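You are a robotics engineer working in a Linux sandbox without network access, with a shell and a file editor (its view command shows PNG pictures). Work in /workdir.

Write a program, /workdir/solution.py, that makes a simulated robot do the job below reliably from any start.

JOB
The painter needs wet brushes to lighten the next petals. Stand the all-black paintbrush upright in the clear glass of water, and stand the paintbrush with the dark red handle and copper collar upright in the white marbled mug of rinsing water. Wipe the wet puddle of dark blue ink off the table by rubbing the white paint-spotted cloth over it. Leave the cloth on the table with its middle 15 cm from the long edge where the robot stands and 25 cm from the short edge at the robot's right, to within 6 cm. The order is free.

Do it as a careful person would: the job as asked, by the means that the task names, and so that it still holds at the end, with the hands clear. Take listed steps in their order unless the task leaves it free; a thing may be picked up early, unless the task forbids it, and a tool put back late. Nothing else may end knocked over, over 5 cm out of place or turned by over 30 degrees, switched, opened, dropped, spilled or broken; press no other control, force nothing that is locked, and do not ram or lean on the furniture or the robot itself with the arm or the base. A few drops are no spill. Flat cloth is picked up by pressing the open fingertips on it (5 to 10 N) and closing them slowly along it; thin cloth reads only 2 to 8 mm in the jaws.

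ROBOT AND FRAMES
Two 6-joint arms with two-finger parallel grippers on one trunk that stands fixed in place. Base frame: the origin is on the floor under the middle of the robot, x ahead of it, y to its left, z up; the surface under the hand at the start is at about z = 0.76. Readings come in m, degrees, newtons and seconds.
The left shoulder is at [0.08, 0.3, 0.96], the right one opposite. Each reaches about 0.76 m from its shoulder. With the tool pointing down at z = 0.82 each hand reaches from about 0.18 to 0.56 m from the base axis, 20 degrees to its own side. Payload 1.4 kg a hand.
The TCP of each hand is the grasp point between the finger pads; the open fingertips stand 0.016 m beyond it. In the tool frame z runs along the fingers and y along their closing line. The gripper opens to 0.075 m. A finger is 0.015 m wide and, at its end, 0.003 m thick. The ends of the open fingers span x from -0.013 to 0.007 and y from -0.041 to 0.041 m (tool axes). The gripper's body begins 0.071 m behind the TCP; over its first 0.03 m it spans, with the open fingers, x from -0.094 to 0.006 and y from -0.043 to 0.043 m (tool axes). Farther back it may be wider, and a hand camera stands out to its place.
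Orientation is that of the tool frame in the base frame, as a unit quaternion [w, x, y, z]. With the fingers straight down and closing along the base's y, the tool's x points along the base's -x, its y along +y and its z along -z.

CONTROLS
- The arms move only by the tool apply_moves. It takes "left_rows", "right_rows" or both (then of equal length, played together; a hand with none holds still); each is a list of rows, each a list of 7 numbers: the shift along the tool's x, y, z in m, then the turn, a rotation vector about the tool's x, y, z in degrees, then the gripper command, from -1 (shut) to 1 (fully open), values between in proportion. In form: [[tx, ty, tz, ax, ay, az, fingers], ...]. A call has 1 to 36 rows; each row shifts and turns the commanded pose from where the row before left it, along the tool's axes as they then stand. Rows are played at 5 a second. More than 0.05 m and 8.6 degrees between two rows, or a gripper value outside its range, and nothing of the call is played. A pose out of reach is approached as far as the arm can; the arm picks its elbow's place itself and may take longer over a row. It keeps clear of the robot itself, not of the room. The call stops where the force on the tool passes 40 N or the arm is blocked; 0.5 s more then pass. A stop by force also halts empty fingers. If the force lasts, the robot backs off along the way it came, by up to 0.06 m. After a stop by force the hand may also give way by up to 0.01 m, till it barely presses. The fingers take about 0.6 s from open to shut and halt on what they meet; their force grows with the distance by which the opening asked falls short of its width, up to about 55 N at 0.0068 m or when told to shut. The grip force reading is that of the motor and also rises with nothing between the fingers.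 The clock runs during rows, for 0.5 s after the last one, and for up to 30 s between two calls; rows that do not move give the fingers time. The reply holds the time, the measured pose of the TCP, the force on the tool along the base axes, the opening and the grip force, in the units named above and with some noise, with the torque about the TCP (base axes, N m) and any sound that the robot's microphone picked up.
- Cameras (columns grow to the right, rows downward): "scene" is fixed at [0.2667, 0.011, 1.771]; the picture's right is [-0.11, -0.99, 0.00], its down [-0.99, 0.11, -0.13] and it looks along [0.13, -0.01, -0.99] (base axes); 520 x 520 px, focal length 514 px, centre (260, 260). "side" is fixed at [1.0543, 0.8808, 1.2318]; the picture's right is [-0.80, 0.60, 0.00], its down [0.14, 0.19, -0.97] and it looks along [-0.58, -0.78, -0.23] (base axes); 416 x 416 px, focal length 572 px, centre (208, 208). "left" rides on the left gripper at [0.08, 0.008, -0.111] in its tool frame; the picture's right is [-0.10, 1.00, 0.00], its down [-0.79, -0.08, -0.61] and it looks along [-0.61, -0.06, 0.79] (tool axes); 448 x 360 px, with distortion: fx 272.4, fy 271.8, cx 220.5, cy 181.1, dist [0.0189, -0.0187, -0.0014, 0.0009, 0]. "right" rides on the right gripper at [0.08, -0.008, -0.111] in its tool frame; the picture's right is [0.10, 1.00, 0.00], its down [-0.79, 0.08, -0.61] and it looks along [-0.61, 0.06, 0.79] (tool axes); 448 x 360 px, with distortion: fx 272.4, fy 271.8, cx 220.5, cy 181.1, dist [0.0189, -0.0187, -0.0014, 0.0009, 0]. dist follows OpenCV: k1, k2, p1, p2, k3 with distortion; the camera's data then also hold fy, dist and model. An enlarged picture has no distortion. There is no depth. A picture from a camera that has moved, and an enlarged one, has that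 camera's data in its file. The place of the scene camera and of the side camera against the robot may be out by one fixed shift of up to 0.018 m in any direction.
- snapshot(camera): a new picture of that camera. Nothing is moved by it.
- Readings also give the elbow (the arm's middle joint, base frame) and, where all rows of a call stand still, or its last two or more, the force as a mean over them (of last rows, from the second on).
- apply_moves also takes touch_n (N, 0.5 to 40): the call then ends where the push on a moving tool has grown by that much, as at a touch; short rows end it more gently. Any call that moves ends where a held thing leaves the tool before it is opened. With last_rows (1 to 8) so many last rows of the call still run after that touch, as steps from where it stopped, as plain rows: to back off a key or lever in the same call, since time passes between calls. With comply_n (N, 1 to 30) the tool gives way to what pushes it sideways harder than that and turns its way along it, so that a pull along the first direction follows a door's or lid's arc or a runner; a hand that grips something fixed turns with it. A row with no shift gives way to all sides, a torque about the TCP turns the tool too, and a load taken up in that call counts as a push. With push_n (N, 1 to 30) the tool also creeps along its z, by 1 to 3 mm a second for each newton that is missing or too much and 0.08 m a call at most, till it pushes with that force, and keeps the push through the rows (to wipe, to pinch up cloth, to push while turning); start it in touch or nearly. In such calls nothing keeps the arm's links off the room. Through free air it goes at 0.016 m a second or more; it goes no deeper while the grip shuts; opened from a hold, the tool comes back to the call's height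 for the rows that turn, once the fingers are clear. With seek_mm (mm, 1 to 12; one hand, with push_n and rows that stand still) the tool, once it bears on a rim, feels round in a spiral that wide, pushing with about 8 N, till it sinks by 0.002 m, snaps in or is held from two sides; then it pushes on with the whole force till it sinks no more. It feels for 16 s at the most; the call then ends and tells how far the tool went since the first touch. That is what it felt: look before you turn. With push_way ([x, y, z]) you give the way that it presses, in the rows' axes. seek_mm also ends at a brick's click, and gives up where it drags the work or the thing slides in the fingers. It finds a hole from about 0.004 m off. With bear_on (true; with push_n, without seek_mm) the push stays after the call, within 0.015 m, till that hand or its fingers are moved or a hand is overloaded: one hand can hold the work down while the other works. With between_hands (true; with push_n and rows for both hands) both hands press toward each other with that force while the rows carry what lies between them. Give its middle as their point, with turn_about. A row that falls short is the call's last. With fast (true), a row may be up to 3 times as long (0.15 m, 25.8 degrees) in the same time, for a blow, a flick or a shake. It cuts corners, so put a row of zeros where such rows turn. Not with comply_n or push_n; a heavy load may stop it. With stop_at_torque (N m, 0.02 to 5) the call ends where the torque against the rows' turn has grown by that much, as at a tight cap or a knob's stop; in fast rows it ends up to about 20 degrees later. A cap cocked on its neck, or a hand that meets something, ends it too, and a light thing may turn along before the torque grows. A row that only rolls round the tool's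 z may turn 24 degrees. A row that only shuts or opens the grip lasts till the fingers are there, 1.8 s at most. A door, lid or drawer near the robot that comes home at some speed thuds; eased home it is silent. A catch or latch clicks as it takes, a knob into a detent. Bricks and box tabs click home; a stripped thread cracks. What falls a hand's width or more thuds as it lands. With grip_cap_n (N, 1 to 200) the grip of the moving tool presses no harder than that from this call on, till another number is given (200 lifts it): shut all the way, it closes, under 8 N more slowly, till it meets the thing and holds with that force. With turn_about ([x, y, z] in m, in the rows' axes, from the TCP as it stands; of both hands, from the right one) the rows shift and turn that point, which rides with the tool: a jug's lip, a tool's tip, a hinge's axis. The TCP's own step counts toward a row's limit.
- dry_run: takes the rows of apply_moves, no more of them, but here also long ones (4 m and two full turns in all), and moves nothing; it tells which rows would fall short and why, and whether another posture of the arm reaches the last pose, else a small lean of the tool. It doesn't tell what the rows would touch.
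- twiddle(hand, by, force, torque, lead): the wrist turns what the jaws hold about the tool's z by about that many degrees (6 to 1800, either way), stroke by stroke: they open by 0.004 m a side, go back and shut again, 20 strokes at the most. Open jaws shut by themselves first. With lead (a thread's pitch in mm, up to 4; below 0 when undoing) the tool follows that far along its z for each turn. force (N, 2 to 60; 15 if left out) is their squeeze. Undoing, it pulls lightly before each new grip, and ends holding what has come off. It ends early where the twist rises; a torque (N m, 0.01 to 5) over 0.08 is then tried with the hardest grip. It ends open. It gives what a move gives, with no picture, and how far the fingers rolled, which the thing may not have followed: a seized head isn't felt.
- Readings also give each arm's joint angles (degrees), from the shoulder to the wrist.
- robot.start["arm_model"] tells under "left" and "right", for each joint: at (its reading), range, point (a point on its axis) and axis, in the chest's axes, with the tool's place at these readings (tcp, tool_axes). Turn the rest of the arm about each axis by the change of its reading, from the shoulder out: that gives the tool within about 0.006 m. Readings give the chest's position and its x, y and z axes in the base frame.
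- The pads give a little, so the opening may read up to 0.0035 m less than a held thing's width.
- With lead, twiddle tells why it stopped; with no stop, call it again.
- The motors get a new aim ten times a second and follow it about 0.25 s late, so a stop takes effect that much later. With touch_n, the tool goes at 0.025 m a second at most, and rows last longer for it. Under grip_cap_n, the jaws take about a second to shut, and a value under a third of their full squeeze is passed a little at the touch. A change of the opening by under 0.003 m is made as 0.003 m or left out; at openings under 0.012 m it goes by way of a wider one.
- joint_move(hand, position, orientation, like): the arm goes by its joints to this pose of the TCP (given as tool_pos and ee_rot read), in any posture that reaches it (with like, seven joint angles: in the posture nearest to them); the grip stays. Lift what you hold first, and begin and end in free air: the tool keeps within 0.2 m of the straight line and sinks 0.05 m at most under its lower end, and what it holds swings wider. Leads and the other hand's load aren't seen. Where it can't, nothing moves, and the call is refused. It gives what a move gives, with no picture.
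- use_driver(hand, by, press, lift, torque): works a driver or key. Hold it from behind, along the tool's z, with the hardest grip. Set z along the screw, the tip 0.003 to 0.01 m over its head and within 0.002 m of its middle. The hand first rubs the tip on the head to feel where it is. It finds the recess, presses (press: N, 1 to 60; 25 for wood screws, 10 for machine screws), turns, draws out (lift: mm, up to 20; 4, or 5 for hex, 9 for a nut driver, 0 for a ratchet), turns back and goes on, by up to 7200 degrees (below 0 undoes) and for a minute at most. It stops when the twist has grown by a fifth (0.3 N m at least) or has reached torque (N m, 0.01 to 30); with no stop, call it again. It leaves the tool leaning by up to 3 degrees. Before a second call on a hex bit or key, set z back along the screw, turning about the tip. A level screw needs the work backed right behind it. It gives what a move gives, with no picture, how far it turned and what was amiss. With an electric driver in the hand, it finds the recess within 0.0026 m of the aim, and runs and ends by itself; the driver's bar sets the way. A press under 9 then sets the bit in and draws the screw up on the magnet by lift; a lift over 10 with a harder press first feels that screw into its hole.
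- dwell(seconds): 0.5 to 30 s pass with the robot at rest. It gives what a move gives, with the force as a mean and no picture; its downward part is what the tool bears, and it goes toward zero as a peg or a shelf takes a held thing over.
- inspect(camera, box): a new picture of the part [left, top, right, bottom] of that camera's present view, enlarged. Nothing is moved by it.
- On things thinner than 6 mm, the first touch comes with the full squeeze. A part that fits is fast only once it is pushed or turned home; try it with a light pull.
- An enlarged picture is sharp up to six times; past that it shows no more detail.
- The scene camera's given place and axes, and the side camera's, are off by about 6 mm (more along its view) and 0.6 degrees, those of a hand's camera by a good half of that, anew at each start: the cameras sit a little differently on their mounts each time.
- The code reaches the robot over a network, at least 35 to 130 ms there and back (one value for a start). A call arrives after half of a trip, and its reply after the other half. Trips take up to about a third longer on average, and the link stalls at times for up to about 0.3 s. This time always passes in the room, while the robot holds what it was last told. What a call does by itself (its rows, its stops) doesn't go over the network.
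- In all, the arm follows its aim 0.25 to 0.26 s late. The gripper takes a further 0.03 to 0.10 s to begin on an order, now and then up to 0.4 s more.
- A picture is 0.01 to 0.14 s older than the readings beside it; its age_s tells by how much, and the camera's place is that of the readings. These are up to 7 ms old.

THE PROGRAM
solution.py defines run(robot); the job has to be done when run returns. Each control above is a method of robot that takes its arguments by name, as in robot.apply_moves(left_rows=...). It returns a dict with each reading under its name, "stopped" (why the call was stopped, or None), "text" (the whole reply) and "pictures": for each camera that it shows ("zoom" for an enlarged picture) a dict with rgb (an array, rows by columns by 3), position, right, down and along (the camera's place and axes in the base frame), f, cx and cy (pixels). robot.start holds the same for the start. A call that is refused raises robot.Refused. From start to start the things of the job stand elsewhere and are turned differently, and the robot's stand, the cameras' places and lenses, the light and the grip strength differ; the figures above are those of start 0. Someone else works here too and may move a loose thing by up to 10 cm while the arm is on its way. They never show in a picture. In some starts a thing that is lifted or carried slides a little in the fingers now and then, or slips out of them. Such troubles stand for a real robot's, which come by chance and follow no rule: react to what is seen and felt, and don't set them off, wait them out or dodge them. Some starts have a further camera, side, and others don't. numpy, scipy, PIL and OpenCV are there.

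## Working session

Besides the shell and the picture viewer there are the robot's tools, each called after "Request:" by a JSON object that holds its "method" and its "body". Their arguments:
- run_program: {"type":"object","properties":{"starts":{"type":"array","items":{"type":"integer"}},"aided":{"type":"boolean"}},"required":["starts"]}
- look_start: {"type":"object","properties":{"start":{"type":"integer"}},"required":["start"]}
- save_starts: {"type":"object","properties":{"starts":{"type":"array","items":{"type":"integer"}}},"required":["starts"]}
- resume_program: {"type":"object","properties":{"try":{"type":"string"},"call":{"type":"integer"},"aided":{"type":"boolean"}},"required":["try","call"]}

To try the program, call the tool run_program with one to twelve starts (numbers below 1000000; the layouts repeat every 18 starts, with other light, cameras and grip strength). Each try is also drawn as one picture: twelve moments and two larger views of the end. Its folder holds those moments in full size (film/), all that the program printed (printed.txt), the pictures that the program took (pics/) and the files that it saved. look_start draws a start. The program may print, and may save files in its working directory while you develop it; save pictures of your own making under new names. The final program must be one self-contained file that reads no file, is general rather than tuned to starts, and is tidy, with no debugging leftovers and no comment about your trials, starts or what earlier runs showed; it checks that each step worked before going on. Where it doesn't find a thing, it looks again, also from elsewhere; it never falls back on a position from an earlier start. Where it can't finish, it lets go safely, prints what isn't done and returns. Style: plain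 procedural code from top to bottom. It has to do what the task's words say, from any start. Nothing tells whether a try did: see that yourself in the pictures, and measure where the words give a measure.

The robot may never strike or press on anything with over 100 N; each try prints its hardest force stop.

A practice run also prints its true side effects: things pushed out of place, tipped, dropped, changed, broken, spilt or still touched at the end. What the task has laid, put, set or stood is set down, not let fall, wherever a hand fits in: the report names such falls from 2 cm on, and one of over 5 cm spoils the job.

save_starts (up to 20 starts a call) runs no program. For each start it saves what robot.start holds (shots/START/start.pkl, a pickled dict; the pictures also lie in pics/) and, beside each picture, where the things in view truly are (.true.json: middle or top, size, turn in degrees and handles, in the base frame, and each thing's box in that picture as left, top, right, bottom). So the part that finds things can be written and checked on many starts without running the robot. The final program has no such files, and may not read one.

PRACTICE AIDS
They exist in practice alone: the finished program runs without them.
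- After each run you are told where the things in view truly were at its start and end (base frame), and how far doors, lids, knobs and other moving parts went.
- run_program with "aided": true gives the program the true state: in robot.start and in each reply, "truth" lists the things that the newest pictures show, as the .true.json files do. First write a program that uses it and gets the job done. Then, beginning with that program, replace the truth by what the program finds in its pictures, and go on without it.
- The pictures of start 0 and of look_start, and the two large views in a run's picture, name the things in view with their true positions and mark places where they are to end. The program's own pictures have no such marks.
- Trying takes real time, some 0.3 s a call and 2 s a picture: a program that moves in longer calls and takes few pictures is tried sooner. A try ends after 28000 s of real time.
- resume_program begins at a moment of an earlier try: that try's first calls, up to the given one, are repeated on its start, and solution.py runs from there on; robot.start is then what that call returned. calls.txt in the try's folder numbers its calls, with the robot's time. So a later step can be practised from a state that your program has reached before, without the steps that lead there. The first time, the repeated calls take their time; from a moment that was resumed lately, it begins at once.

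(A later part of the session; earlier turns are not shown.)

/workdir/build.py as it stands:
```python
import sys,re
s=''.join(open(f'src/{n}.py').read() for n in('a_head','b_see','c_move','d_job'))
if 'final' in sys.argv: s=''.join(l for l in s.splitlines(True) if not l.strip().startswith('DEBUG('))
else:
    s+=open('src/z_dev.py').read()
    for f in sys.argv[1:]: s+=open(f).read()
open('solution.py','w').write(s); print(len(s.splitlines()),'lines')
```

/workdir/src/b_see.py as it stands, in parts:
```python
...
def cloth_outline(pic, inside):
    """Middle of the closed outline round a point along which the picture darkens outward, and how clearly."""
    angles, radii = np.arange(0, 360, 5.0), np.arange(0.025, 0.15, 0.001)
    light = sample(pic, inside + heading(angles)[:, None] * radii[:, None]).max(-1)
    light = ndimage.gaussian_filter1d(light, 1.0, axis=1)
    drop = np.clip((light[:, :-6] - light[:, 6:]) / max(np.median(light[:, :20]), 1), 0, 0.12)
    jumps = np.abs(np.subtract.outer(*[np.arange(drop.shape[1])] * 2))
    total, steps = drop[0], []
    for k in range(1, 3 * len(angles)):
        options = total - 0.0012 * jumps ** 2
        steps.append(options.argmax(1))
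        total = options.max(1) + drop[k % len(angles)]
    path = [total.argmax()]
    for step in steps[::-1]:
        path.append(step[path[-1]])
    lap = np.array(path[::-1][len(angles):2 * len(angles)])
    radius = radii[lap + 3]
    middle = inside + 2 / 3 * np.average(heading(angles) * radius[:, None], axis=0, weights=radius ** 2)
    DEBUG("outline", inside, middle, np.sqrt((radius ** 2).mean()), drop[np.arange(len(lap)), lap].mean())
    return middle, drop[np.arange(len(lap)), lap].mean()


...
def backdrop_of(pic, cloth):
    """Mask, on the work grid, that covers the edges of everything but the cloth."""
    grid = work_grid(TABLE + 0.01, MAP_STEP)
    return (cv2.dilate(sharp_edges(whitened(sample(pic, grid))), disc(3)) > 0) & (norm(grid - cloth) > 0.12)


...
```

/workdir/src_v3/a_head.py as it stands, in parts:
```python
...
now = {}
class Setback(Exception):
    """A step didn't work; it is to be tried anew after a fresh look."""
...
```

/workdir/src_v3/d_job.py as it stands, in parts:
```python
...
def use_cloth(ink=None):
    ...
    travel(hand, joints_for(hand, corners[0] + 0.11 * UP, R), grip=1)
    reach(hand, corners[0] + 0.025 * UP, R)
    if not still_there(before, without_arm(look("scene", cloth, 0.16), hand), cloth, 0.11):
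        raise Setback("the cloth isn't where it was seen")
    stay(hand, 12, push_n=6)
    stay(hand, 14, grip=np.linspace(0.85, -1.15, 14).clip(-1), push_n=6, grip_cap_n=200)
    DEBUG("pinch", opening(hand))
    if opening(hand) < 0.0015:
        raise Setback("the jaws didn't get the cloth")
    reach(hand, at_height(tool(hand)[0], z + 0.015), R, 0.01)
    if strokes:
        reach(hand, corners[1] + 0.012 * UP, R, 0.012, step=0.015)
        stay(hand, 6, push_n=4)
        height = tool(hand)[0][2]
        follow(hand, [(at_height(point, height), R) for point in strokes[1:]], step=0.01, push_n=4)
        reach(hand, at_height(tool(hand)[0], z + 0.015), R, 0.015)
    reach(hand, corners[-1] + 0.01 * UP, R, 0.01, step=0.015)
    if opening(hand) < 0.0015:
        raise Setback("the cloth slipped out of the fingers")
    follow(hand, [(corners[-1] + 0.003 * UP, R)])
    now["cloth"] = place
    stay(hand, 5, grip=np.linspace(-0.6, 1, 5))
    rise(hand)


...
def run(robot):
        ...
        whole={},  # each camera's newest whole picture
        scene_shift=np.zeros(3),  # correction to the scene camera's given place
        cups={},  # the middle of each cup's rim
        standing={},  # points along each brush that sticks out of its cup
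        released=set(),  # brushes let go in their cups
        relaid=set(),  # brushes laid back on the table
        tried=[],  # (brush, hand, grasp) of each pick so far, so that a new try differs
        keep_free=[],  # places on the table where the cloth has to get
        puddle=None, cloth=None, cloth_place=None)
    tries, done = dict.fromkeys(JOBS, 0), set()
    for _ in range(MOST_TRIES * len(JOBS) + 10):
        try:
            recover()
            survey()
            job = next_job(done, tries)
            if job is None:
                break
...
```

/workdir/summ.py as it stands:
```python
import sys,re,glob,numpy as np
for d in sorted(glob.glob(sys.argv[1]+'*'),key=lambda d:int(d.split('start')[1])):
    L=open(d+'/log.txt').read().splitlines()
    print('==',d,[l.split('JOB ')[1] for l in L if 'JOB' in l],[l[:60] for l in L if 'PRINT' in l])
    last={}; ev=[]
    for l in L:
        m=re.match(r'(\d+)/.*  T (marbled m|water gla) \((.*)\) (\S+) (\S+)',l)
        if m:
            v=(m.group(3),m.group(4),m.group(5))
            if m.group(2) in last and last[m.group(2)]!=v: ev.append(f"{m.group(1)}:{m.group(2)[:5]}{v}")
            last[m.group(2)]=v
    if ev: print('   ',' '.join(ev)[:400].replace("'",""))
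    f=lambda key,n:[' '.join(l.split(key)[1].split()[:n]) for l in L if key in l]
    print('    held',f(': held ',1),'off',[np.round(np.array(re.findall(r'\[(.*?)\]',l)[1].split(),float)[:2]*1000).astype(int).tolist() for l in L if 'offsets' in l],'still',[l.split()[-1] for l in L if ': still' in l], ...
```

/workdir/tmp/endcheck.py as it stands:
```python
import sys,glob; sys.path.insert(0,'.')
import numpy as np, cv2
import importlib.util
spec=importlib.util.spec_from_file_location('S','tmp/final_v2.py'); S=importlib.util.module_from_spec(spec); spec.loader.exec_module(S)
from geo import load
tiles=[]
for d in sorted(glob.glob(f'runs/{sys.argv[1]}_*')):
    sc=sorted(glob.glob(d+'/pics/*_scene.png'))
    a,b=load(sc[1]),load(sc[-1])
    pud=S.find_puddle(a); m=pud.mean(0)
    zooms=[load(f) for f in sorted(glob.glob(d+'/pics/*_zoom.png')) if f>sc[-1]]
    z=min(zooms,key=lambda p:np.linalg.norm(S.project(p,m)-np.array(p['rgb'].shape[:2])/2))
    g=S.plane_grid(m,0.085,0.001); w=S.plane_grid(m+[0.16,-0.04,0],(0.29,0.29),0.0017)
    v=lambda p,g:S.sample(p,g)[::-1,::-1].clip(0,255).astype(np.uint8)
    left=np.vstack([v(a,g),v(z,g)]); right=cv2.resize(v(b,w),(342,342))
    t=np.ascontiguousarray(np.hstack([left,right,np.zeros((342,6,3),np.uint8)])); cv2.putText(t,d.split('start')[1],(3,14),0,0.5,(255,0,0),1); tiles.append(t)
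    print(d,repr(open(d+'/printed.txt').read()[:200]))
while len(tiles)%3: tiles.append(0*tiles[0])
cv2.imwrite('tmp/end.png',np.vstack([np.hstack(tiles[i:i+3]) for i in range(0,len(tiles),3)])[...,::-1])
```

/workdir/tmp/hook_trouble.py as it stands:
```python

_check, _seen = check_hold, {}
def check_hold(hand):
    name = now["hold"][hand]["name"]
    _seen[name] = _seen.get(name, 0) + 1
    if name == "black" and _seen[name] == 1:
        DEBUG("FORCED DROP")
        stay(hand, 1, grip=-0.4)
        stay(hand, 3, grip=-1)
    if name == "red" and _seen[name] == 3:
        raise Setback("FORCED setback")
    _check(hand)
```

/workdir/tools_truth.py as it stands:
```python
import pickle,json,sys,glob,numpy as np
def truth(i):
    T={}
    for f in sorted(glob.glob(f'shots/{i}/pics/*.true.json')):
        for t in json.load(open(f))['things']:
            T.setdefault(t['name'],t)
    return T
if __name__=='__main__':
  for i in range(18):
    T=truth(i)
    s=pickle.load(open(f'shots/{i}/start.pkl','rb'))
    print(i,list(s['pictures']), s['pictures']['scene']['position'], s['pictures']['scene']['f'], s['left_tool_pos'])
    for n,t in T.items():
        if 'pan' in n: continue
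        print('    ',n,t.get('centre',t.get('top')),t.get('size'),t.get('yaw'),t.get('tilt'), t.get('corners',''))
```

```bash
cd /workdir && python3 - <<'E'
b=open('src/b_see.py').read()
b=b.replace('''    light = ndimage.gaussian_filter1d(light, 1.0, axis=1)
    drop = np.clip((light[:, :-6] - light[:, 6:]) / max(np.median(light[:, :20]), 1), 0, 0.12)
''','''    seen = ndimage.minimum_filter1d(light, 13, axis=1)[:, 3:-3] > 0
    light = ndimage.gaussian_filter1d(light, 1.0, axis=1)
    drop = seen * np.clip((light[:, :-6] - light[:, 6:]) / max(np.median(light[:, :20]), 1), 0, 0.12)
''')
open('src/b_see.py','w').write(b)
d=open('src/d_job.py').read()
d=d.replace('''        raise Setback("the jaws didn't get the cloth")
''','''        raise Setback("the jaws didn't get the cloth")
    now["backdrop"] = backdrop_of(now["whole"]["scene"], cloth)
''').replace('''    now["cloth"] = place
''','').replace('''        puddle=None, cloth=None, cloth_place=None)''','''        backdrop=None,  # the scene's edges, other than the cloth's, from before the cloth was last taken
        puddle=None, cloth_place=None)''')
open('src/d_job.py','w').write(d)
E
grep -n 'now\["cloth"\]' src/*.py; grep -n "cloth" test_see.py test_plan.py | cut -c1-220
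```

```text
test_see.py:16:    cl=np.array(T['blotting cloth']['centre'])
test_see.py:32:        pu=find_puddle(p); c=find_cloth(p)
test_see.py:39:        if np.abs(ep).max()>0.01 or np.abs(ec).max()>0.015 or abs(d1)>0.012 or abs(d2)>0.012: print(i,'puddle',mm(ep),'cloth',mm(ec),'edges',mm([d1,d2]))
test_plan.py:8:    mug=np.array(T['marbled mug']['centre']); mug-=0.016*heading(T['marbled mug']['yaw']); cl=np.array(T['blotting cloth']['centre'])
test_plan.py:9:    now.update(cloth=None,reply=st)
```

```bash
cd /workdir && cat test_see.py | cut -c1-200 | head -24; sed -i 's/now.update(cloth=None,reply=st)/now.update(backdrop=None,reply=st)/' test_plan.py; python3 build.py
```

```text
import pickle,os,sys,time
from solution import *
import solution as S
from tools_truth import truth
np.set_printoptions(precision=3,suppress=True,linewidth=200)
ids=sorted(int(d) for d in os.listdir('shots'))
what=sys.argv[1]
if len(sys.argv)>2: ids=eval(sys.argv[2])
rows=[]
for i in ids:
    s=pickle.load(open(f'shots/{i}/start.pkl','rb')); p=s['pictures']['scene']; T={**truth(i%18),**truth(i)}
    now['reply']=s
    for h in SIDE: p=without_arm(p,h)
    mug=np.array(T['marbled mug']['centre']); mug-=0.016*heading(T['marbled mug']['yaw'])
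    S._log.clear(); g=find_cup(p,'glass'); off=(g-T['water glass']['centre'])[:2]; gs=float(S._log[-1].split()[-1])
    cl=np.array(T['blotting cloth']['centre'])
    mm=lambda v:np.round(np.asarray(v)[:2]*1000).astype(int)
    if what=='cups':
        m=find_cup(p,'mug'); ms=float(S._log[-1].split()[-1]); e=np.full(2,9.) if m is None else (m-mug)[:2]-off
        rows.append([ms,gs,np.linalg.norm(off),*e])
        if ms<0.7 or gs<0.55 or np.linalg.norm(off)>0.03 or np.linalg.norm(e)>0.007: print(i,mm(off),round(ms,2),mm(e),round(gs,2))
    if what=='brush':
        L=dark_lines(p,6); S._log.clear(); R=[read_brush(p,*l) for l in L]; ok=0
        for r in R:
1318 lines
```

```bash
cd /workdir && sed -n 25,50p test_see.py | cut -c1-200; sed -i "s/    now\['reply'\]=s/    now['reply']=s; now['backdrop']=None/" test_see.py; W=$(grep -o "what=='[a-z]*'" test_see.py | tail -1 | cut -d"'" -f2); echo $W; time python3 test_see.py $W
```

```text
            if r is None: continue
            t=T['black round brush' if r[0]=='black' else 'dark red round brush']; e=(r[1]-t['centre']+[t['size'][2]/2,0,0])[:2]-off
            if np.linalg.norm(e)<0.012 and r[2][0]>0.99: ok+=1
            else: print(i,'wrong',r,mm(e))
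        if ok!=2: print(i,'found',ok,'\n'.join(S._log))
        rows.append([len(L),ok])
    if what=='rest':
        pu=find_puddle(p); c=find_cloth(p)
        ep=np.full(2,9.) if pu is None else (pu.mean(0)-cl)[:2]-off-[-0.005,0.187]
        ec=np.full(2,9.) if c is None else (c-cl)[:2]-off
        ins=np.array([0.42,-0.2,TABLE])
        e1=find_edge(p,ins,-AHEAD); e2=find_edge(p,ins,-LEFT)
        d1=9 if e1 is None else e1[0][0]-off[0]-(cl[0]-0.133); d2=0 if e2 is None else e2[0][1]-off[1]-(cl[1]-0.228)
        rows.append([*ep,*ec,d1,d2,0 if pu is None else len(pu)])
        if np.abs(ep).max()>0.01 or np.abs(ec).max()>0.015 or abs(d1)>0.012 or abs(d2)>0.012: print(i,'puddle',mm(ep),'cloth',mm(ec),'edges',mm([d1,d2]))
rows=np.array(rows); print(rows.min(0),np.median(rows,0),rows.max(0))
rest
3 puddle [5 2] cloth [-7 16] edges [2 0]
8 puddle [3 6] cloth [-8 31] edges [0 0]
9 puddle [5 5] cloth [-2  1] edges [ 0 18]
10 puddle [4 3] cloth [-5 15] edges [-1 -4]
15 puddle [5 5] cloth [-1 -1] edges [ 1 21]
17 puddle [4 1] cloth [-1 24] edges [2 0]
18 puddle [7 2] cloth [-3 31] edges [4 0]
27 puddle [5 4] cloth [-4 15] edges [0 0]
33 puddle [4 6] cloth [-6 16] edges [ 1 -3]
37 puddle [4 6] cloth [-32  58] edges [0 0]
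8065 puddle [3 3] cloth [-9 20] edges [0 0]
50071 puddle [ 0 -2] cloth [-3 -6] edges [ -2 -12]
100076 puddle [3 6] cloth [-11  20] edges [-2 -3]
900077 puddle [4 6] cloth [-4 28] edges [0 0]
[ -0.001  -0.002  -0.032  -0.006  -0.006  -0.012 688.   ] [  0.004   0.004  -0.004   0.002   0.      0.    744.5  ] [  0.008   0.008   0.003   0.058   0.006   0.021 781.   ]
real	1m49.118s
user	1m35.664s
sys	0m14.118s
```

```bash
cd /workdir && cat > tmp/hook_cloth.py <<'E'


_follow, _count = follow, {"rub": 0}
_trouble = [None]
def follow(hand, poses, step=0.03, grip=None, **options):
    if step == 0.01 and options.get("push_n") == 4 and _trouble[0]:
        _count["rub"] += 1
        if _count["rub"] == 1:
            poses = list(poses)
            _follow(hand, poses if _trouble[0] == 2 else [((poses[0][0] + 2 * poses[1][0]) / 3, poses[0][1])], step, grip, **options)
            raise Setback("FORCED cloth loss")
    _follow(hand, poses, step, grip, **options)
_run2 = run
def run(robot):
    global check_hold
    T = {t["name"]: t for t in robot.start["truth"]}
    g = T["water glass"]["centre"]
    if abs(g[0] - 0.603) + abs(g[1] + 0.114) > 0.004:
        check_hold = _check
        _trouble[0] = 1 + int(round(g[0] * 1000)) % 2
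    _run2(robot)
E
python3 build.py tmp/hook_trouble.py tmp/hook_cloth.py && python3 -c "import solution"
```

```text
1351 lines
```

Request:
{"method": "run_program", "body": {"starts": [24,0,1,2,3,4,8], "aided": true}}

```text
start 24: the program ran to its end; ended at 347 s after 183 calls; force stops 0; side effects: none; picture: runs/038_start24/film.png
truly, at the start (base frame, m): black round brush middle [0.276, 0.12, 0.764], turned -90.0 degrees; water glass middle [0.603, -0.114, 0.806], turned -146.0 degrees; dark red round brush middle [0.321, 0.05, 0.764], turned -90.0 degrees; marbled mug middle [0.543, 0.094, 0.807], turned -152.0 degrees; blotting cloth middle [0.313, -0.222, 0.763], its own corners [[0.221, -0.143, 0.763], [0.234, -0.31, 0.763], [0.4, -0.299, 0.766], [0.388, -0.133, 0.763]], 100% lying open; white table top [0.675, 0.3, 0.76], turned -90.0 degrees; burnt sienna paint pan middle [0.501, 0.288, 0.766], turned -101.0 degrees; blue grey paint pan middle [0.494, 0.25, 0.766], turned -101.0 degrees; sap green paint pan middle [0.508, 0.326, 0.766], turned -101.0 degrees; lamp black paint pan middle [0.487, 0.212, 0.766], turned -101.0 degrees; folding palette middle [0.524, 0.303, 0.766], turned -101.0 degrees; turquoise paint pan middle [0.516, 0.364, 0.766], turned -101.0 degrees; scarlet paint pan middle [0.54, 0.281, 0.766], turned -101.0 degrees; rose paint pan middle [0.532, 0.243, 0.766], turned -101.0 degrees; orange paint pan middle [0.547, 0.319, 0.766], turned -101.0 degrees; violet paint pan middle [0.525, 0.205, 0.766], turned -101.0 degrees
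truly, at the end (base frame, m): black round brush middle [0.639, -0.115, 0.859], turned 102.0 degrees; water glass middle [0.603, -0.114, 0.806], turned -146.0 degrees; dark red round brush middle [0.582, 0.114, 0.852], turned 141.0 degrees; marbled mug middle [0.543, 0.094, 0.807], turned -152.0 degrees; blotting cloth middle [0.323, -0.214, 0.768], its own corners [[0.239, -0.131, 0.763], [0.255, -0.297, 0.763], [0.415, -0.266, 0.763], [0.385, -0.15, 0.763]], 80% lying open; white table top [0.675, 0.3, 0.76], turned -90.0 degrees; ultramarine paint pan middle [0.523, 0.401, 0.766], turned -101.0 degrees; turquoise paint pan middle [0.516, 0.364, 0.766], turned -101.0 degrees; sap green paint pan middle [0.508, 0.326, 0.766], turned -101.0 degrees; lemon yellow paint pan middle [0.561, 0.394, 0.766], turned -101.0 degrees; yellow ochre paint pan middle [0.554, 0.356, 0.766], turned -101.0 degrees; burnt sienna paint pan middle [0.501, 0.288, 0.766], turned -101.0 degrees
truly, parts that move: brush tuft turns from 0 (shut) to 75 (open) degrees: -0 at the start, -3.7 to 34.8 on the way, -3.7 at the end; brush tuft turns from 0 (shut) to 75 (open) degrees: 0 at the start, 0 to 0 on the way, 0 at the end; brush tuft turns from 0 (shut) to 75 (open) degrees: -0 at the start, -0 to -0 on the way, -0 at the end; brush tuft turns from 0 (shut) to 75 (open) degrees: 0 at the start, 0 to 0 on the way, 0 at the end; brush tuft turns from 0 (shut) to 75 (open) degrees: -0 at the start, -0 to -0 on the way, -0 at the end; brush tuft turns from 0 (shut) to 75 (open) degrees: -0 at the start, -0 to -0 on the way, -0 at the end; brush tuft turns from 0 (shut) to 75 (open) degrees: -0 at the start, -0 to -0 on the way, -0 at the end; brush tuft turns from 0 (shut) to 75 (open) degrees: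 -0.1 at the start, -0.1 to -0.1 on the way, -0.1 at the end
FORCED setback
the brush slipped out of the fingers

start 0: the program ran to its end; ended at 267 s after 150 calls; force stops 0; side effects: none; picture: runs/038_start0/film.png
truly, at the start (base frame, m): black round brush middle [0.326, 0.07, 0.764], turned -90.0 degrees; water glass middle [0.592, -0.152, 0.806], turned -117.0 degrees; dark red round brush middle [0.371, 0.0, 0.764], turned -90.0 degrees; marbled mug middle [0.533, 0.047, 0.807], turned -2.0 degrees; blotting cloth middle [0.363, -0.272, 0.763], its own corners [[0.271, -0.193, 0.763], [0.284, -0.36, 0.763], [0.45, -0.349, 0.766], [0.438, -0.183, 0.763]], 100% lying open; white table top [0.725, 0.25, 0.76], turned -90.0 degrees; sap green paint pan middle [0.558, 0.276, 0.766], turned -101.0 degrees; burnt sienna paint pan middle [0.551, 0.238, 0.766], turned -101.0 degrees; turquoise paint pan middle [0.566, 0.314, 0.766], turned -101.0 degrees; blue grey paint pan middle [0.544, 0.2, 0.766], turned -101.0 degrees; ultramarine paint pan middle [0.573, 0.351, 0.766], turned -101.0 degrees; folding palette middle [0.574, 0.253, 0.766], turned -101.0 degrees; lamp black paint pan middle [0.537, 0.162, 0.766], turned -101.0 degrees; orange paint pan middle [0.597, 0.269, 0.766], turned -101.0 degrees; scarlet paint pan middle [0.59, 0.231, 0.766], turned -101.0 degrees; yellow ochre paint pan middle [0.604, 0.306, 0.766], turned -101.0 degrees
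truly, at the end (base frame, m): black round brush middle [0.585, -0.187, 0.859], turned 168.0 degrees; water glass middle [0.592, -0.152, 0.806], turned -117.0 degrees; dark red round brush middle [0.544, 0.057, 0.852], turned 132.0 degrees; marbled mug middle [0.533, 0.047, 0.807], turned -2.0 degrees; blotting cloth middle [0.378, -0.235, 0.769], its own corners [[0.292, -0.155, 0.763], [0.312, -0.27, 0.763], [0.439, -0.332, 0.767], [0.451, -0.176, 0.763]], 72% lying open; white table top [0.725, 0.25, 0.76], turned -90.0 degrees; eraser middle [0.58, 0.52, 0.766], turned -20.0 degrees
truly, parts that move: brush tuft turns from 0 (shut) to 75 (open) degrees: -0 at the start, -0.1 to 75 on the way, 3.7 at the end; brush tuft turns from 0 (shut) to 75 (open) degrees: 0 at the start, 0 to 0 on the way, 0 at the end; brush tuft turns from 0 (shut) to 75 (open) degrees: -0 at the start, -0 to -0 on the way, -0 at the end; brush tuft turns from 0 (shut) to 75 (open) degrees: 0.1 at the start, 0.1 to 0.1 on the way, 0.1 at the end; brush tuft turns from 0 (shut) to 75 (open) degrees: 0.1 at the start, 0.1 to 0.1 on the way, 0.1 at the end; brush tuft turns from 0 (shut) to 75 (open) degrees: -0 at the start, -0 to -0 on the way, -0 at the end; brush tuft turns from 0 (shut) to 75 (open) degrees: -0 at the start, -0 to -0 on the way, -0 at the end; brush tuft turns from 0 (shut) to 75 (open) degrees: -0 at the start, -0 to -0 on the way, -0 at the end
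FORCED cloth loss

start 1: the program ran to its end; ended at 282 s after 160 calls; force stops 0; side effects: none; picture: runs/038_start1/film.png
truly, at the start (base frame, m): black round brush middle [0.326, 0.07, 0.764], turned -90.0 degrees; water glass middle [0.552, -0.212, 0.806], turned -65.0 degrees; dark red round brush middle [0.371, 0.0, 0.764], turned -90.0 degrees; marbled mug middle [0.604, 0.023, 0.807], turned -80.0 degrees; blotting cloth middle [0.363, -0.272, 0.763], its own corners [[0.271, -0.193, 0.763], [0.284, -0.36, 0.763], [0.45, -0.349, 0.766], [0.438, -0.183, 0.763]], 100% lying open; white table top [0.725, 0.25, 0.76], turned -90.0 degrees; sap green paint pan middle [0.558, 0.276, 0.766], turned -101.0 degrees; burnt sienna paint pan middle [0.551, 0.238, 0.766], turned -101.0 degrees; turquoise paint pan middle [0.566, 0.314, 0.766], turned -101.0 degrees; blue grey paint pan middle [0.544, 0.2, 0.766], turned -101.0 degrees; ultramarine paint pan middle [0.573, 0.351, 0.766], turned -101.0 degrees; folding palette middle [0.574, 0.253, 0.766], turned -101.0 degrees; lamp black paint pan middle [0.537, 0.162, 0.766], turned -101.0 degrees; orange paint pan middle [0.597, 0.269, 0.766], turned -101.0 degrees; scarlet paint pan middle [0.59, 0.231, 0.766], turned -101.0 degrees; yellow ochre paint pan middle [0.604, 0.306, 0.766], turned -101.0 degrees
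truly, at the end (base frame, m): black round brush middle [0.587, -0.22, 0.858], turned 136.0 degrees; water glass middle [0.552, -0.212, 0.806], turned -65.0 degrees; dark red round brush middle [0.629, 0.043, 0.853], turned 117.0 degrees; marbled mug middle [0.604, 0.023, 0.807], turned -80.0 degrees; blotting cloth middle [0.391, -0.26, 0.772], its own corners [[0.294, -0.245, 0.763], [0.317, -0.307, 0.763], [0.476, -0.31, 0.765], [0.42, -0.209, 0.763]], 51% lying open; white table top [0.725, 0.25, 0.76], turned -90.0 degrees; eraser middle [0.58, 0.52, 0.766], turned -20.0 degrees; graphite pencil middle [0.59, 0.595, 0.764], turned 4.0 degrees
truly, parts that move: brush tuft turns from 0 (shut) to 75 (open) degrees: -0 at the start, -9.3 to 75 on the way, -9.3 at the end; brush tuft turns from 0 (shut) to 75 (open) degrees: 0 at the start, 0 to 0 on the way, 0 at the end; brush tuft turns from 0 (shut) to 75 (open) degrees: -0 at the start, -0 to -0 on the way, -0 at the end; brush tuft turns from 0 (shut) to 75 (open) degrees: 0 at the start, 0 to 0 on the way, 0 at the end; brush tuft turns from 0 (shut) to 75 (open) degrees: 0 at the start, 0 to 0 on the way, 0 at the end; brush tuft turns from 0 (shut) to 75 (open) degrees: -0 at the start, -0 to -0 on the way, -0 at the end; brush tuft turns from 0 (shut) to 75 (open) degrees: -0 at the start, -0 to -0 on the way, -0 at the end; brush tuft turns from 0 (shut) to 75 (open) degrees: -0 at the start, -0 to -0 on the way, -0 at the end
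FORCED cloth loss

start 2: the program ran to its end; ended at 274 s after 152 calls; force stops 0; side effects: none; picture: runs/038_start2/film.png
truly, at the start (base frame, m): black round brush middle [0.376, 0.12, 0.764], turned -90.0 degrees; water glass middle [0.66, -0.13, 0.806], turned 169.0 degrees; dark red round brush middle [0.421, 0.05, 0.764], turned -90.0 degrees; marbled mug middle [0.604, 0.06, 0.807], turned 23.0 degrees; blotting cloth middle [0.413, -0.222, 0.763], its own corners [[0.321, -0.143, 0.763], [0.334, -0.31, 0.763], [0.5, -0.299, 0.766], [0.488, -0.133, 0.763]], 100% lying open; brush tuft middle [0.476, 0.12, 0.764], turned to -0.0 degrees (shut 0.0, open 75.0); blue grey paint pan middle [0.594, 0.25, 0.766], turned -101.0 degrees; burnt sienna paint pan middle [0.601, 0.288, 0.766], turned -101.0 degrees; lamp black paint pan middle [0.587, 0.212, 0.766], turned -101.0 degrees; sap green paint pan middle [0.608, 0.326, 0.766], turned -101.0 degrees; turquoise paint pan middle [0.616, 0.364, 0.766], turned -101.0 degrees; folding palette middle [0.624, 0.303, 0.766], turned -101.0 degrees; rose paint pan middle [0.632, 0.243, 0.766], turned -101.0 degrees; scarlet paint pan middle [0.64, 0.281, 0.766], turned -101.0 degrees; violet paint pan middle [0.625, 0.205, 0.766], turned -101.0 degrees; orange paint pan middle [0.647, 0.319, 0.766], turned -101.0 degrees
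truly, at the end (base frame, m): black round brush middle [0.64, -0.161, 0.86], turned 117.0 degrees; water glass middle [0.66, -0.13, 0.806], turned 169.0 degrees; dark red round brush middle [0.617, 0.06, 0.853], turned 123.0 degrees; marbled mug middle [0.604, 0.06, 0.807], turned 23.0 degrees; blotting cloth middle [0.432, -0.202, 0.768], its own corners [[0.327, -0.166, 0.763], [0.362, -0.257, 0.763], [0.524, -0.263, 0.766], [0.471, -0.118, 0.763]], 75% lying open
truly, parts that move: brush tuft turns from 0 (shut) to 75 (open) degrees: -0 at the start, -0 to 2.5 on the way, 2.5 at the end; brush tuft turns from 0 (shut) to 75 (open) degrees: 0 at the start, 0 to 0 on the way, 0 at the end; brush tuft turns from 0 (shut) to 75 (open) degrees: -0 at the start, -0 to -0 on the way, -0 at the end; brush tuft turns from 0 (shut) to 75 (open) degrees: -0 at the start, -0 to -0 on the way, -0 at the end; brush tuft turns from 0 (shut) to 75 (open) degrees: -0 at the start, -0 to -0 on the way, -0 at the end; brush tuft turns from 0 (shut) to 75 (open) degrees: -0 at the start, -0 to -0 on the way, -0 at the end; brush tuft turns from 0 (shut) to 75 (open) degrees: -0 at the start, -0 to -0 on the way, -0 at the end; brush tuft turns from 0 (shut) to 75 (open) degrees: -0 at the start, -0 to -0 on the way, -0 at the end
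FORCED cloth loss

start 3: the program ran to its end; ended at 278 s after 146 calls; force stops 0; side effects: none; picture: runs/038_start3/film.png
truly, at the start (base frame, m): black round brush middle [0.326, 0.07, 0.764], turned -90.0 degrees; water glass middle [0.596, -0.202, 0.806], turned 173.0 degrees; dark red round brush middle [0.371, 0.0, 0.764], turned -90.0 degrees; marbled mug middle [0.654, -0.082, 0.807], turned -172.0 degrees; blotting cloth middle [0.363, -0.272, 0.763], its own corners [[0.271, -0.193, 0.763], [0.284, -0.36, 0.763], [0.45, -0.349, 0.766], [0.438, -0.183, 0.763]], 100% lying open; white table top [0.725, 0.25, 0.76], turned -90.0 degrees; sap green paint pan middle [0.558, 0.276, 0.766], turned -101.0 degrees; burnt sienna paint pan middle [0.551, 0.238, 0.766], turned -101.0 degrees; turquoise paint pan middle [0.566, 0.314, 0.766], turned -101.0 degrees; blue grey paint pan middle [0.544, 0.2, 0.766], turned -101.0 degrees; ultramarine paint pan middle [0.573, 0.351, 0.766], turned -101.0 degrees; folding palette middle [0.574, 0.253, 0.766], turned -101.0 degrees; lamp black paint pan middle [0.537, 0.162, 0.766], turned -101.0 degrees; orange paint pan middle [0.597, 0.269, 0.766], turned -101.0 degrees; scarlet paint pan middle [0.59, 0.231, 0.766], turned -101.0 degrees; yellow ochre paint pan middle [0.604, 0.306, 0.766], turned -101.0 degrees
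truly, at the end (base frame, m): black round brush middle [0.591, -0.238, 0.86], turned 118.0 degrees; water glass middle [0.596, -0.202, 0.806], turned 173.0 degrees; dark red round brush middle [0.685, -0.055, 0.855], turned 108.0 degrees; marbled mug middle [0.654, -0.082, 0.807], turned -172.0 degrees; blotting cloth middle [0.382, -0.248, 0.768], its own corners [[0.304, -0.267, 0.766], [0.313, -0.325, 0.763], [0.477, -0.302, 0.766], [0.403, -0.16, 0.763]], 72% lying open; white table top [0.725, 0.25, 0.76], turned -90.0 degrees; eraser middle [0.58, 0.52, 0.766], turned -20.0 degrees; graphite pencil middle [0.59, 0.595, 0.764], turned 4.0 degrees
truly, parts that move: brush tuft turns from 0 (shut) to 75 (open) degrees: -0 at the start, -10.9 to 75 on the way, -10.9 at the end; brush tuft turns from 0 (shut) to 75 (open) degrees: 0 at the start, 0 to 0 on the way, 0 at the end; brush tuft turns from 0 (shut) to 75 (open) degrees: -0 at the start, -0 to -0 on the way, -0 at the end; brush tuft turns from 0 (shut) to 75 (open) degrees: -0 at the start, -0 to -0 on the way, -0 at the end; brush tuft turns from 0 (shut) to 75 (open) degrees: -0 at the start, -0 to -0 on the way, -0 at the end; brush tuft turns from 0 (shut) to 75 (open) degrees: -0 at the start, -0 to -0 on the way, -0 at the end; brush tuft turns from 0 (shut) to 75 (open) degrees: 0.1 at the start, 0.1 to 0.1 on the way, 0.1 at the end; brush tuft turns from 0 (shut) to 75 (open) degrees: 0.1 at the start, 0.1 to 0.1 on the way, 0.1 at the end
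FORCED cloth loss

start 4: the program ran to its end; ended at 315 s after 161 calls; force stops 0; side effects: none; picture: runs/038_start4/film.png
truly, at the start (base frame, m): black round brush middle [0.326, 0.17, 0.764], turned -90.0 degrees; water glass middle [0.597, -0.078, 0.806], turned 112.0 degrees; dark red round brush middle [0.371, 0.1, 0.764], turned -90.0 degrees; marbled mug middle [0.531, 0.137, 0.807], turned 73.0 degrees; blotting cloth middle [0.363, -0.172, 0.763], its own corners [[0.271, -0.093, 0.763], [0.284, -0.26, 0.763], [0.45, -0.249, 0.766], [0.438, -0.083, 0.763]], 100% lying open; white table top [0.725, 0.35, 0.76], turned -90.0 degrees; brush tuft middle [0.426, 0.17, 0.764], turned to -0.0 degrees (shut 0.0, open 75.0); lamp black paint pan middle [0.537, 0.262, 0.766], turned -101.0 degrees; blue grey paint pan middle [0.544, 0.3, 0.766], turned -101.0 degrees; burnt sienna paint pan middle [0.551, 0.338, 0.766], turned -101.0 degrees; sap green paint pan middle [0.558, 0.376, 0.766], turned -101.0 degrees; violet paint pan middle [0.575, 0.255, 0.766], turned -101.0 degrees; rose paint pan middle [0.582, 0.293, 0.766], turned -101.0 degrees; folding palette middle [0.574, 0.353, 0.766], turned -101.0 degrees; scarlet paint pan middle [0.59, 0.331, 0.766], turned -101.0 degrees; turquoise paint pan middle [0.566, 0.414, 0.766], turned -101.0 degrees
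truly, at the end (base frame, m): black round brush middle [0.632, -0.089, 0.859], turned 79.0 degrees; water glass middle [0.597, -0.078, 0.806], turned 112.0 degrees; dark red round brush middle [0.538, 0.147, 0.853], turned 133.0 degrees; marbled mug middle [0.531, 0.137, 0.807], turned 73.0 degrees; blotting cloth middle [0.377, -0.145, 0.771], its own corners [[0.286, -0.067, 0.763], [0.347, -0.217, 0.763], [0.43, -0.235, 0.763], [0.427, -0.081, 0.763]], 65% lying open; white table top [0.725, 0.35, 0.76], turned -90.0 degrees; ultramarine paint pan middle [0.573, 0.451, 0.766], turned -101.0 degrees; turquoise paint pan middle [0.566, 0.414, 0.766], turned -101.0 degrees; sap green paint pan middle [0.558, 0.376, 0.766], turned -101.0 degrees
truly, parts that move: brush tuft turns from 0 (shut) to 75 (open) degrees: -0 at the start, -5 to -0 on the way, -5 at the end; brush tuft turns from 0 (shut) to 75 (open) degrees: 0 at the start, 0 to 0 on the way, 0 at the end; brush tuft turns from 0 (shut) to 75 (open) degrees: -0 at the start, -0 to -0 on the way, -0 at the end; brush tuft turns from 0 (shut) to 75 (open) degrees: -0 at the start, -0 to -0 on the way, -0 at the end; brush tuft turns from 0 (shut) to 75 (open) degrees: -0 at the start, -0 to -0 on the way, -0 at the end; brush tuft turns from 0 (shut) to 75 (open) degrees: -0 at the start, -0 to -0 on the way, -0 at the end; brush tuft turns from 0 (shut) to 75 (open) degrees: 0.1 at the start, 0.1 to 0.1 on the way, 0.1 at the end; brush tuft turns from 0 (shut) to 75 (open) degrees: 0.1 at the start, 0.1 to 0.1 on the way, 0.1 at the end
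FORCED cloth loss

start 8: the program ran to its end; ended at 311 s after 157 calls; force stops 0; side effects: none; picture: runs/038_start8/film.png
truly, at the start (base frame, m): black round brush middle [0.326, 0.12, 0.764], turned -90.0 degrees; water glass middle [0.594, -0.149, 0.806], turned -28.0 degrees; dark red round brush middle [0.371, 0.05, 0.764], turned -90.0 degrees; marbled mug middle [0.602, -0.007, 0.807], turned -104.0 degrees; blotting cloth middle [0.363, -0.222, 0.763], its own corners [[0.271, -0.143, 0.763], [0.284, -0.31, 0.763], [0.45, -0.299, 0.766], [0.438, -0.133, 0.763]], 100% lying open; white table top [0.725, 0.3, 0.76], turned -90.0 degrees; burnt sienna paint pan middle [0.551, 0.288, 0.766], turned -101.0 degrees; blue grey paint pan middle [0.544, 0.25, 0.766], turned -101.0 degrees; sap green paint pan middle [0.558, 0.326, 0.766], turned -101.0 degrees; lamp black paint pan middle [0.537, 0.212, 0.766], turned -101.0 degrees; folding palette middle [0.574, 0.303, 0.766], turned -101.0 degrees; turquoise paint pan middle [0.566, 0.364, 0.766], turned -101.0 degrees; brush tuft middle [0.426, 0.12, 0.764], turned to -0.0 degrees (shut 0.0, open 75.0); scarlet paint pan middle [0.59, 0.281, 0.766], turned -101.0 degrees; rose paint pan middle [0.582, 0.243, 0.766], turned -101.0 degrees; orange paint pan middle [0.597, 0.319, 0.766], turned -101.0 degrees
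truly, at the end (base frame, m): black round brush middle [0.581, -0.182, 0.858], turned -170.0 degrees; water glass middle [0.594, -0.149, 0.806], turned -28.0 degrees; dark red round brush middle [0.622, 0.031, 0.852], turned 128.0 degrees; marbled mug middle [0.602, -0.007, 0.807], turned -104.0 degrees; blotting cloth middle [0.379, -0.188, 0.77], its own corners [[0.292, -0.215, 0.763], [0.301, -0.239, 0.763], [0.462, -0.236, 0.765], [0.432, -0.139, 0.763]], 52% lying open; white table top [0.725, 0.3, 0.76], turned -90.0 degrees; eraser middle [0.58, 0.57, 0.766], turned -20.0 degrees; graphite pencil middle [0.59, 0.645, 0.764], turned 4.0 degrees
truly, parts that move: brush tuft turns from 0 (shut) to 75 (open) degrees: -0 at the start, -0.2 to 68.8 on the way, 7.9 at the end; brush tuft turns from 0 (shut) to 75 (open) degrees: 0 at the start, 0 to 0 on the way, 0 at the end; brush tuft turns from 0 (shut) to 75 (open) degrees: -0 at the start, -0 to -0 on the way, -0 at the end; brush tuft turns from 0 (shut) to 75 (open) degrees: -0 at the start, -0 to -0 on the way, -0 at the end; brush tuft turns from 0 (shut) to 75 (open) degrees: -0 at the start, -0 to -0 on the way, -0 at the end; brush tuft turns from 0 (shut) to 75 (open) degrees: 0.1 at the start, 0.1 to 0.1 on the way, 0.1 at the end; brush tuft turns from 0 (shut) to 75 (open) degrees: 0.1 at the start, 0.1 to 0.1 on the way, 0.1 at the end; brush tuft turns from 0 (shut) to 75 (open) degrees: 0.1 at the start, 0.1 to 0.1 on the way, 0.1 at the end
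FORCED cloth loss
```

```bash
cd /workdir && python3 summ.py runs/038 | grep -v held; for d in runs/038_*; do echo $d $(grep -E "cloth check" $d/log.txt | cut -d: -f2 | awk '{printf "(%.0f,%.0f) ", substr($3,2)*1000,$4*1000}'); done; python3 tmp/endcheck.py 038 >/dev/null
```

```text
== runs/038_start0 ['puddle', 'cloth_place', 'red', 'ink', 'ink', 'black'] ['72/127.8: PRINT FORCED cloth loss']
== runs/038_start1 ['puddle', 'cloth_place', 'red', 'ink', 'ink', 'black'] ['78/142.2: PRINT FORCED cloth loss']
== runs/038_start2 ['puddle', 'cloth_place', 'red', 'ink', 'cloth', 'black'] ['76/141.9: PRINT FORCED cloth loss']
== runs/038_start3 ['puddle', 'cloth_place', 'red', 'ink', 'ink', 'black'] ['70/133.9: PRINT FORCED cloth loss']
== runs/038_start4 ['puddle', 'cloth_place', 'red', 'ink', 'ink', 'black'] ['77/158.0: PRINT FORCED cloth loss']
== runs/038_start8 ['puddle', 'cloth_place', 'red', 'ink', 'ink', 'black'] ['78/151.6: PRINT FORCED cloth loss']
== runs/038_start24 ['puddle', 'cloth_place', 'red', 'red', 'ink', 'black', 'black'] ['34/73.7: PRINT FORCED setback', '127/263.8: PRINT the brush slipped out of the fingers']
runs/038_start0 (-6,22) (-5,23)
runs/038_start1 (2,3) (2,3)
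runs/038_start2 (-16,136) (-1,-2) (-2,-2)
runs/038_start24 (-19,-5) (-18,-5)
runs/038_start3 (-2,-2) (-3,-3)
runs/038_start4 (-9,7) (-9,7)
runs/038_start8 (-7,4) (-6,4)
```

View /workdir/tmp/end.png

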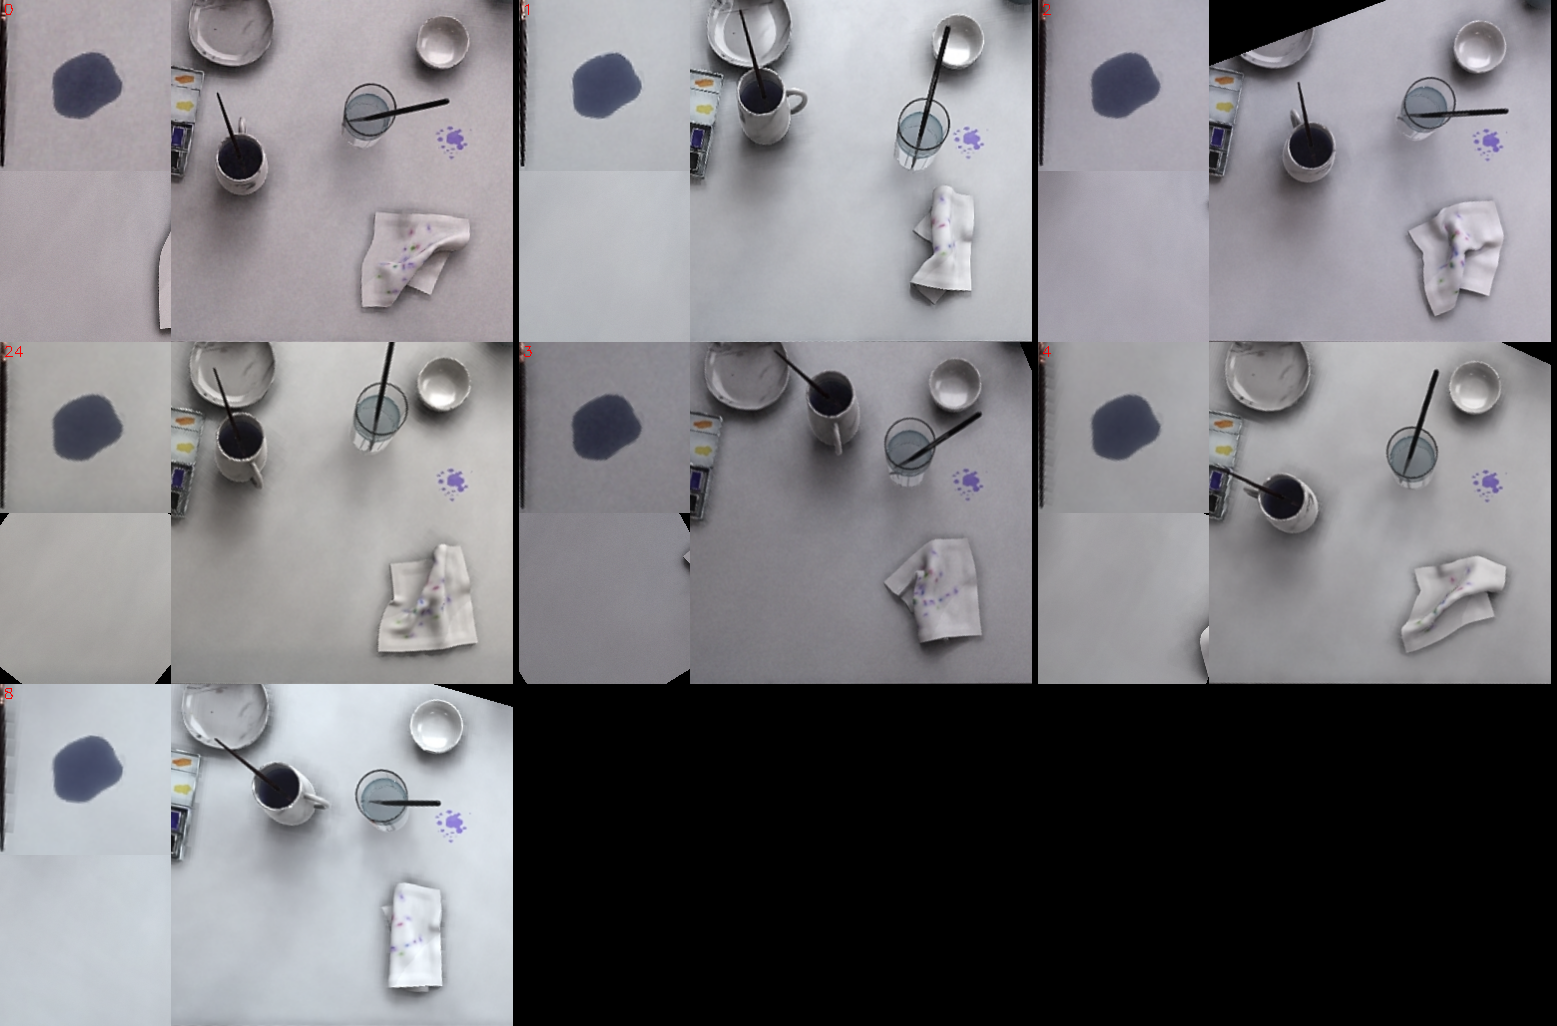

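```bash
cd /workdir && cat slide.py | cut -c1-220; ls tmp; grep -n -i -E "lean|slide" src_v1/*.py | cut -c1-180 | head -20; for r in 011_start1 012_start3 012_start7 013_start4 014_start4 038_start0; do echo == $r; grep -E "T (black rou|dark red)" runs/$r/log.txt | awk '{n=$3; t=$NF; if(t<60 && t!=p[n]) printf "%s%s%s ", $1,substr(n,1,1),t; p[n]=t} END{print ""}' | cut -c1-600; done
```

```text
# distance from the read TCP to the true brush middle while carrying: a jump would show a slide
import sys,re,glob,numpy as np
for pat in sys.argv[1:]:
  for d in sorted(glob.glob(pat+'*')):
    L=open(d+'/log.txt').read().splitlines(); cur=None; W={}
    for l in L:
        if ': hold {' in l: cur=l.split('name:')[1].split()[0]; W[cur]=[]
        if 'push_way' in l: cur=None
        if cur and '  . ' in l: W[cur].append(float(re.search(r'\) (\S+) \[',l.split(']',1)[1]).group(1)))
    print(d[5:],{k:(min(v),max(v)) for k,v in W.items() if v},end='; ')
a.png
a.txt
b.png
b.txt
bound.py
cl.py
clothview.py
deepstat.py
elbow.py
end.png
endcheck.py
final_v2.py
gap.py
hook_black.py
hook_brushes.py
hook_cloth.py
hook_drop.py
hook_elbow.py
hook_left.py
hook_probe.py
hook_trouble.py
lay.png
laytest.py
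leanstat.py
m.png
m0.png
m1.png
m2.png
plan_after.txt
plan_before.txt
plat.py
rough.py
t.py
used.py
x1.py
src_v1/a_head.py:19:# "mouth" and "bulk" are radii; "rest" is the lean, in degrees, at which the brush lies against the rim.
src_v1/a_head.py:43:RELEASE_LEAN = 12
src_v1/b_see.py:241:    places, skews, leans = combinations(range(0, 360, 3), range(-24, 25, 6), cup["rest"] + np.array([-14, -7, 0, 5]))
src_v1/b_see.py:242:    lean = np.radians(leans)[:, None]
src_v1/b_see.py:243:    axes = heading(places + skews) * np.sin(lean) + UP * np.cos(lean)
src_v1/b_see.py:244:    out = BRUSHES[name]["firm"] - (cup["rim"] - cup["floor"]) / np.cos(lean)
src_v1/b_see.py:254:    DEBUG("standing", name, score[best], seen[best], places[best], skews[best], leans[best])
src_v1/d_job.py:107:    R = turn(heading(facing + sides + 90), RELEASE_LEAN) @ turn(UP, facing) @ upright
src_v1/d_job.py:252:    """Lower the held brush to its cup's floor and let it lean against the rim."""
src_v1/d_job.py:268:    lean = unit(at_height(-R @ hold["way"], 0))
src_v1/d_job.py:269:    resting = lean * np.tan(np.radians(CUPS[cup]["rest"])) + UP
src_v1/d_job.py:270:    now["standing"][hold["name"]] = now["cups"][cup] + CUPS[cup]["mouth"] * lean + np.outer([0.02, 0.04, 0.06], resting)
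== 011_start1

== 012_start3

== 012_start7

== 013_start4

== 014_start4

== 038_start0
```

```bash
cd /workdir && cat tmp/leanstat.py | cut -c1-200; for r in 012_start3 012_start7 014_start4 038_start0 038_start2 038_start3; do echo == $r; grep -E "T (black rou|dark red)" runs/$r/log.txt | awk '{n=$3; t=180-$NF; if(t<60 && t!=p[n]) printf "%s%s%s ", $1,substr(n,1,1),t; p[n]=t} END{print ""}' | cut -c1-700; done
```

```text
import sys,re,glob,numpy as np
for pre in sys.argv[1:]:
  for d in sorted(glob.glob('runs/'+pre+'*'),key=lambda d:int(d.split('start')[1])):
    try: L=open(d+'/log.txt').read().splitlines()
    except: continue
    T={};job=None;seq={'red':[],'black':[]};on=0
    for i,l in enumerate(L):
        m=re.match(r'(\d+)/.*  T (.{9}) \((.*)\) (\S+) (\S+)',l)
        if m:
            k=m.group(2)[:5]; T[k]=(np.array(m.group(3).split(),float),m.group(4),m.group(5))
            if on and k==('dark ' if job=='red' else 'black'):
                v=180-int(m.group(5))
                if not seq[job] or seq[job][-1]!=v: seq[job].append(v)
        if 'JOB' in l: job=l.split('JOB ')[1]; on=0
        if 'push_way' in l: on=1
    if T: print(d[5:].ljust(16),'red',str(seq['red']).ljust(28),'end',180-int(T['dark '][2]),T['dark '][0][2],' black',str(seq['black']).ljust(28),'end',180-int(T['black'][2]),T['black'][0][2])
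== 012_start3
25/53.5:d20 30/63.1:d19 33/68.2:d28 34/69.7:d31 84/199.5:b18 85/206.9:b19 88/208.9:b20 89/210.7:b18 91/211.5:b17 92/214.1:b18 95/217.3:b30 96/219.0:b39 
== 012_start7
26/54.4:d18 28/61.1:d20 29/62.2:d19 31/64.0:d18 32/66.9:d19 34/67.7:d21 35/69.8:d29 36/70.9:d30 37/72.0:d32 38/73.0:d33 91/190.4:b17 93/197.0:b16 96/200.9:b17 98/201.8:b18 99/204.3:b17 102/206.0:b15 103/208.1:b40 
== 014_start4
1/67.0:d12 5/72.7:d32 6/73.7:d33 
== 038_start0
30/59.6:d14 32/67.0:d13 33/68.0:d15 34/70.0:d14 36/70.7:d13 37/73.5:d14 39/74.5:d13 42/79.8:d15 44/81.3:d29 46/83.5:d30 47/84.8:d31 48/86.0:d32 49/87.3:d33 116/225.5:b15 119/233.9:b17 120/235.5:b15 122/236.3:b13 123/238.5:b15 129/245.5:b20 130/246.5:b23 131/247.7:b25 132/249.0:b27 133/250.3:b29 134/251.0:b40 
== 038_start2
30/60.0:d14 34/68.1:d17 35/69.9:d16 36/70.6:d14 38/71.4:d12 39/74.2:d14 40/75.3:d15 45/81.4:d32 46/82.3:d33 116/233.1:b13 119/241.3:b12 120/242.4:b14 121/243.9:b13 123/244.7:b12 126/247.8:b11 129/253.1:b19 130/254.1:b22 131/254.8:b25 132/256.1:b28 133/257.3:b31 134/258.6:b39 
== 038_start3
30/61.7:d14 33/70.5:d13 35/73.0:d14 38/76.8:d13 41/82.5:d21 42/83.3:d24 43/84.6:d28 44/86.0:d31 112/233.8:b14 116/243.7:b15 117/245.4:b14 119/246.2:b13 122/249.4:b12 124/254.2:b13 125/255.1:b21 126/256.1:b25 127/257.5:b27 128/258.8:b29 129/259.7:b31 130/261.0:b38 
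```

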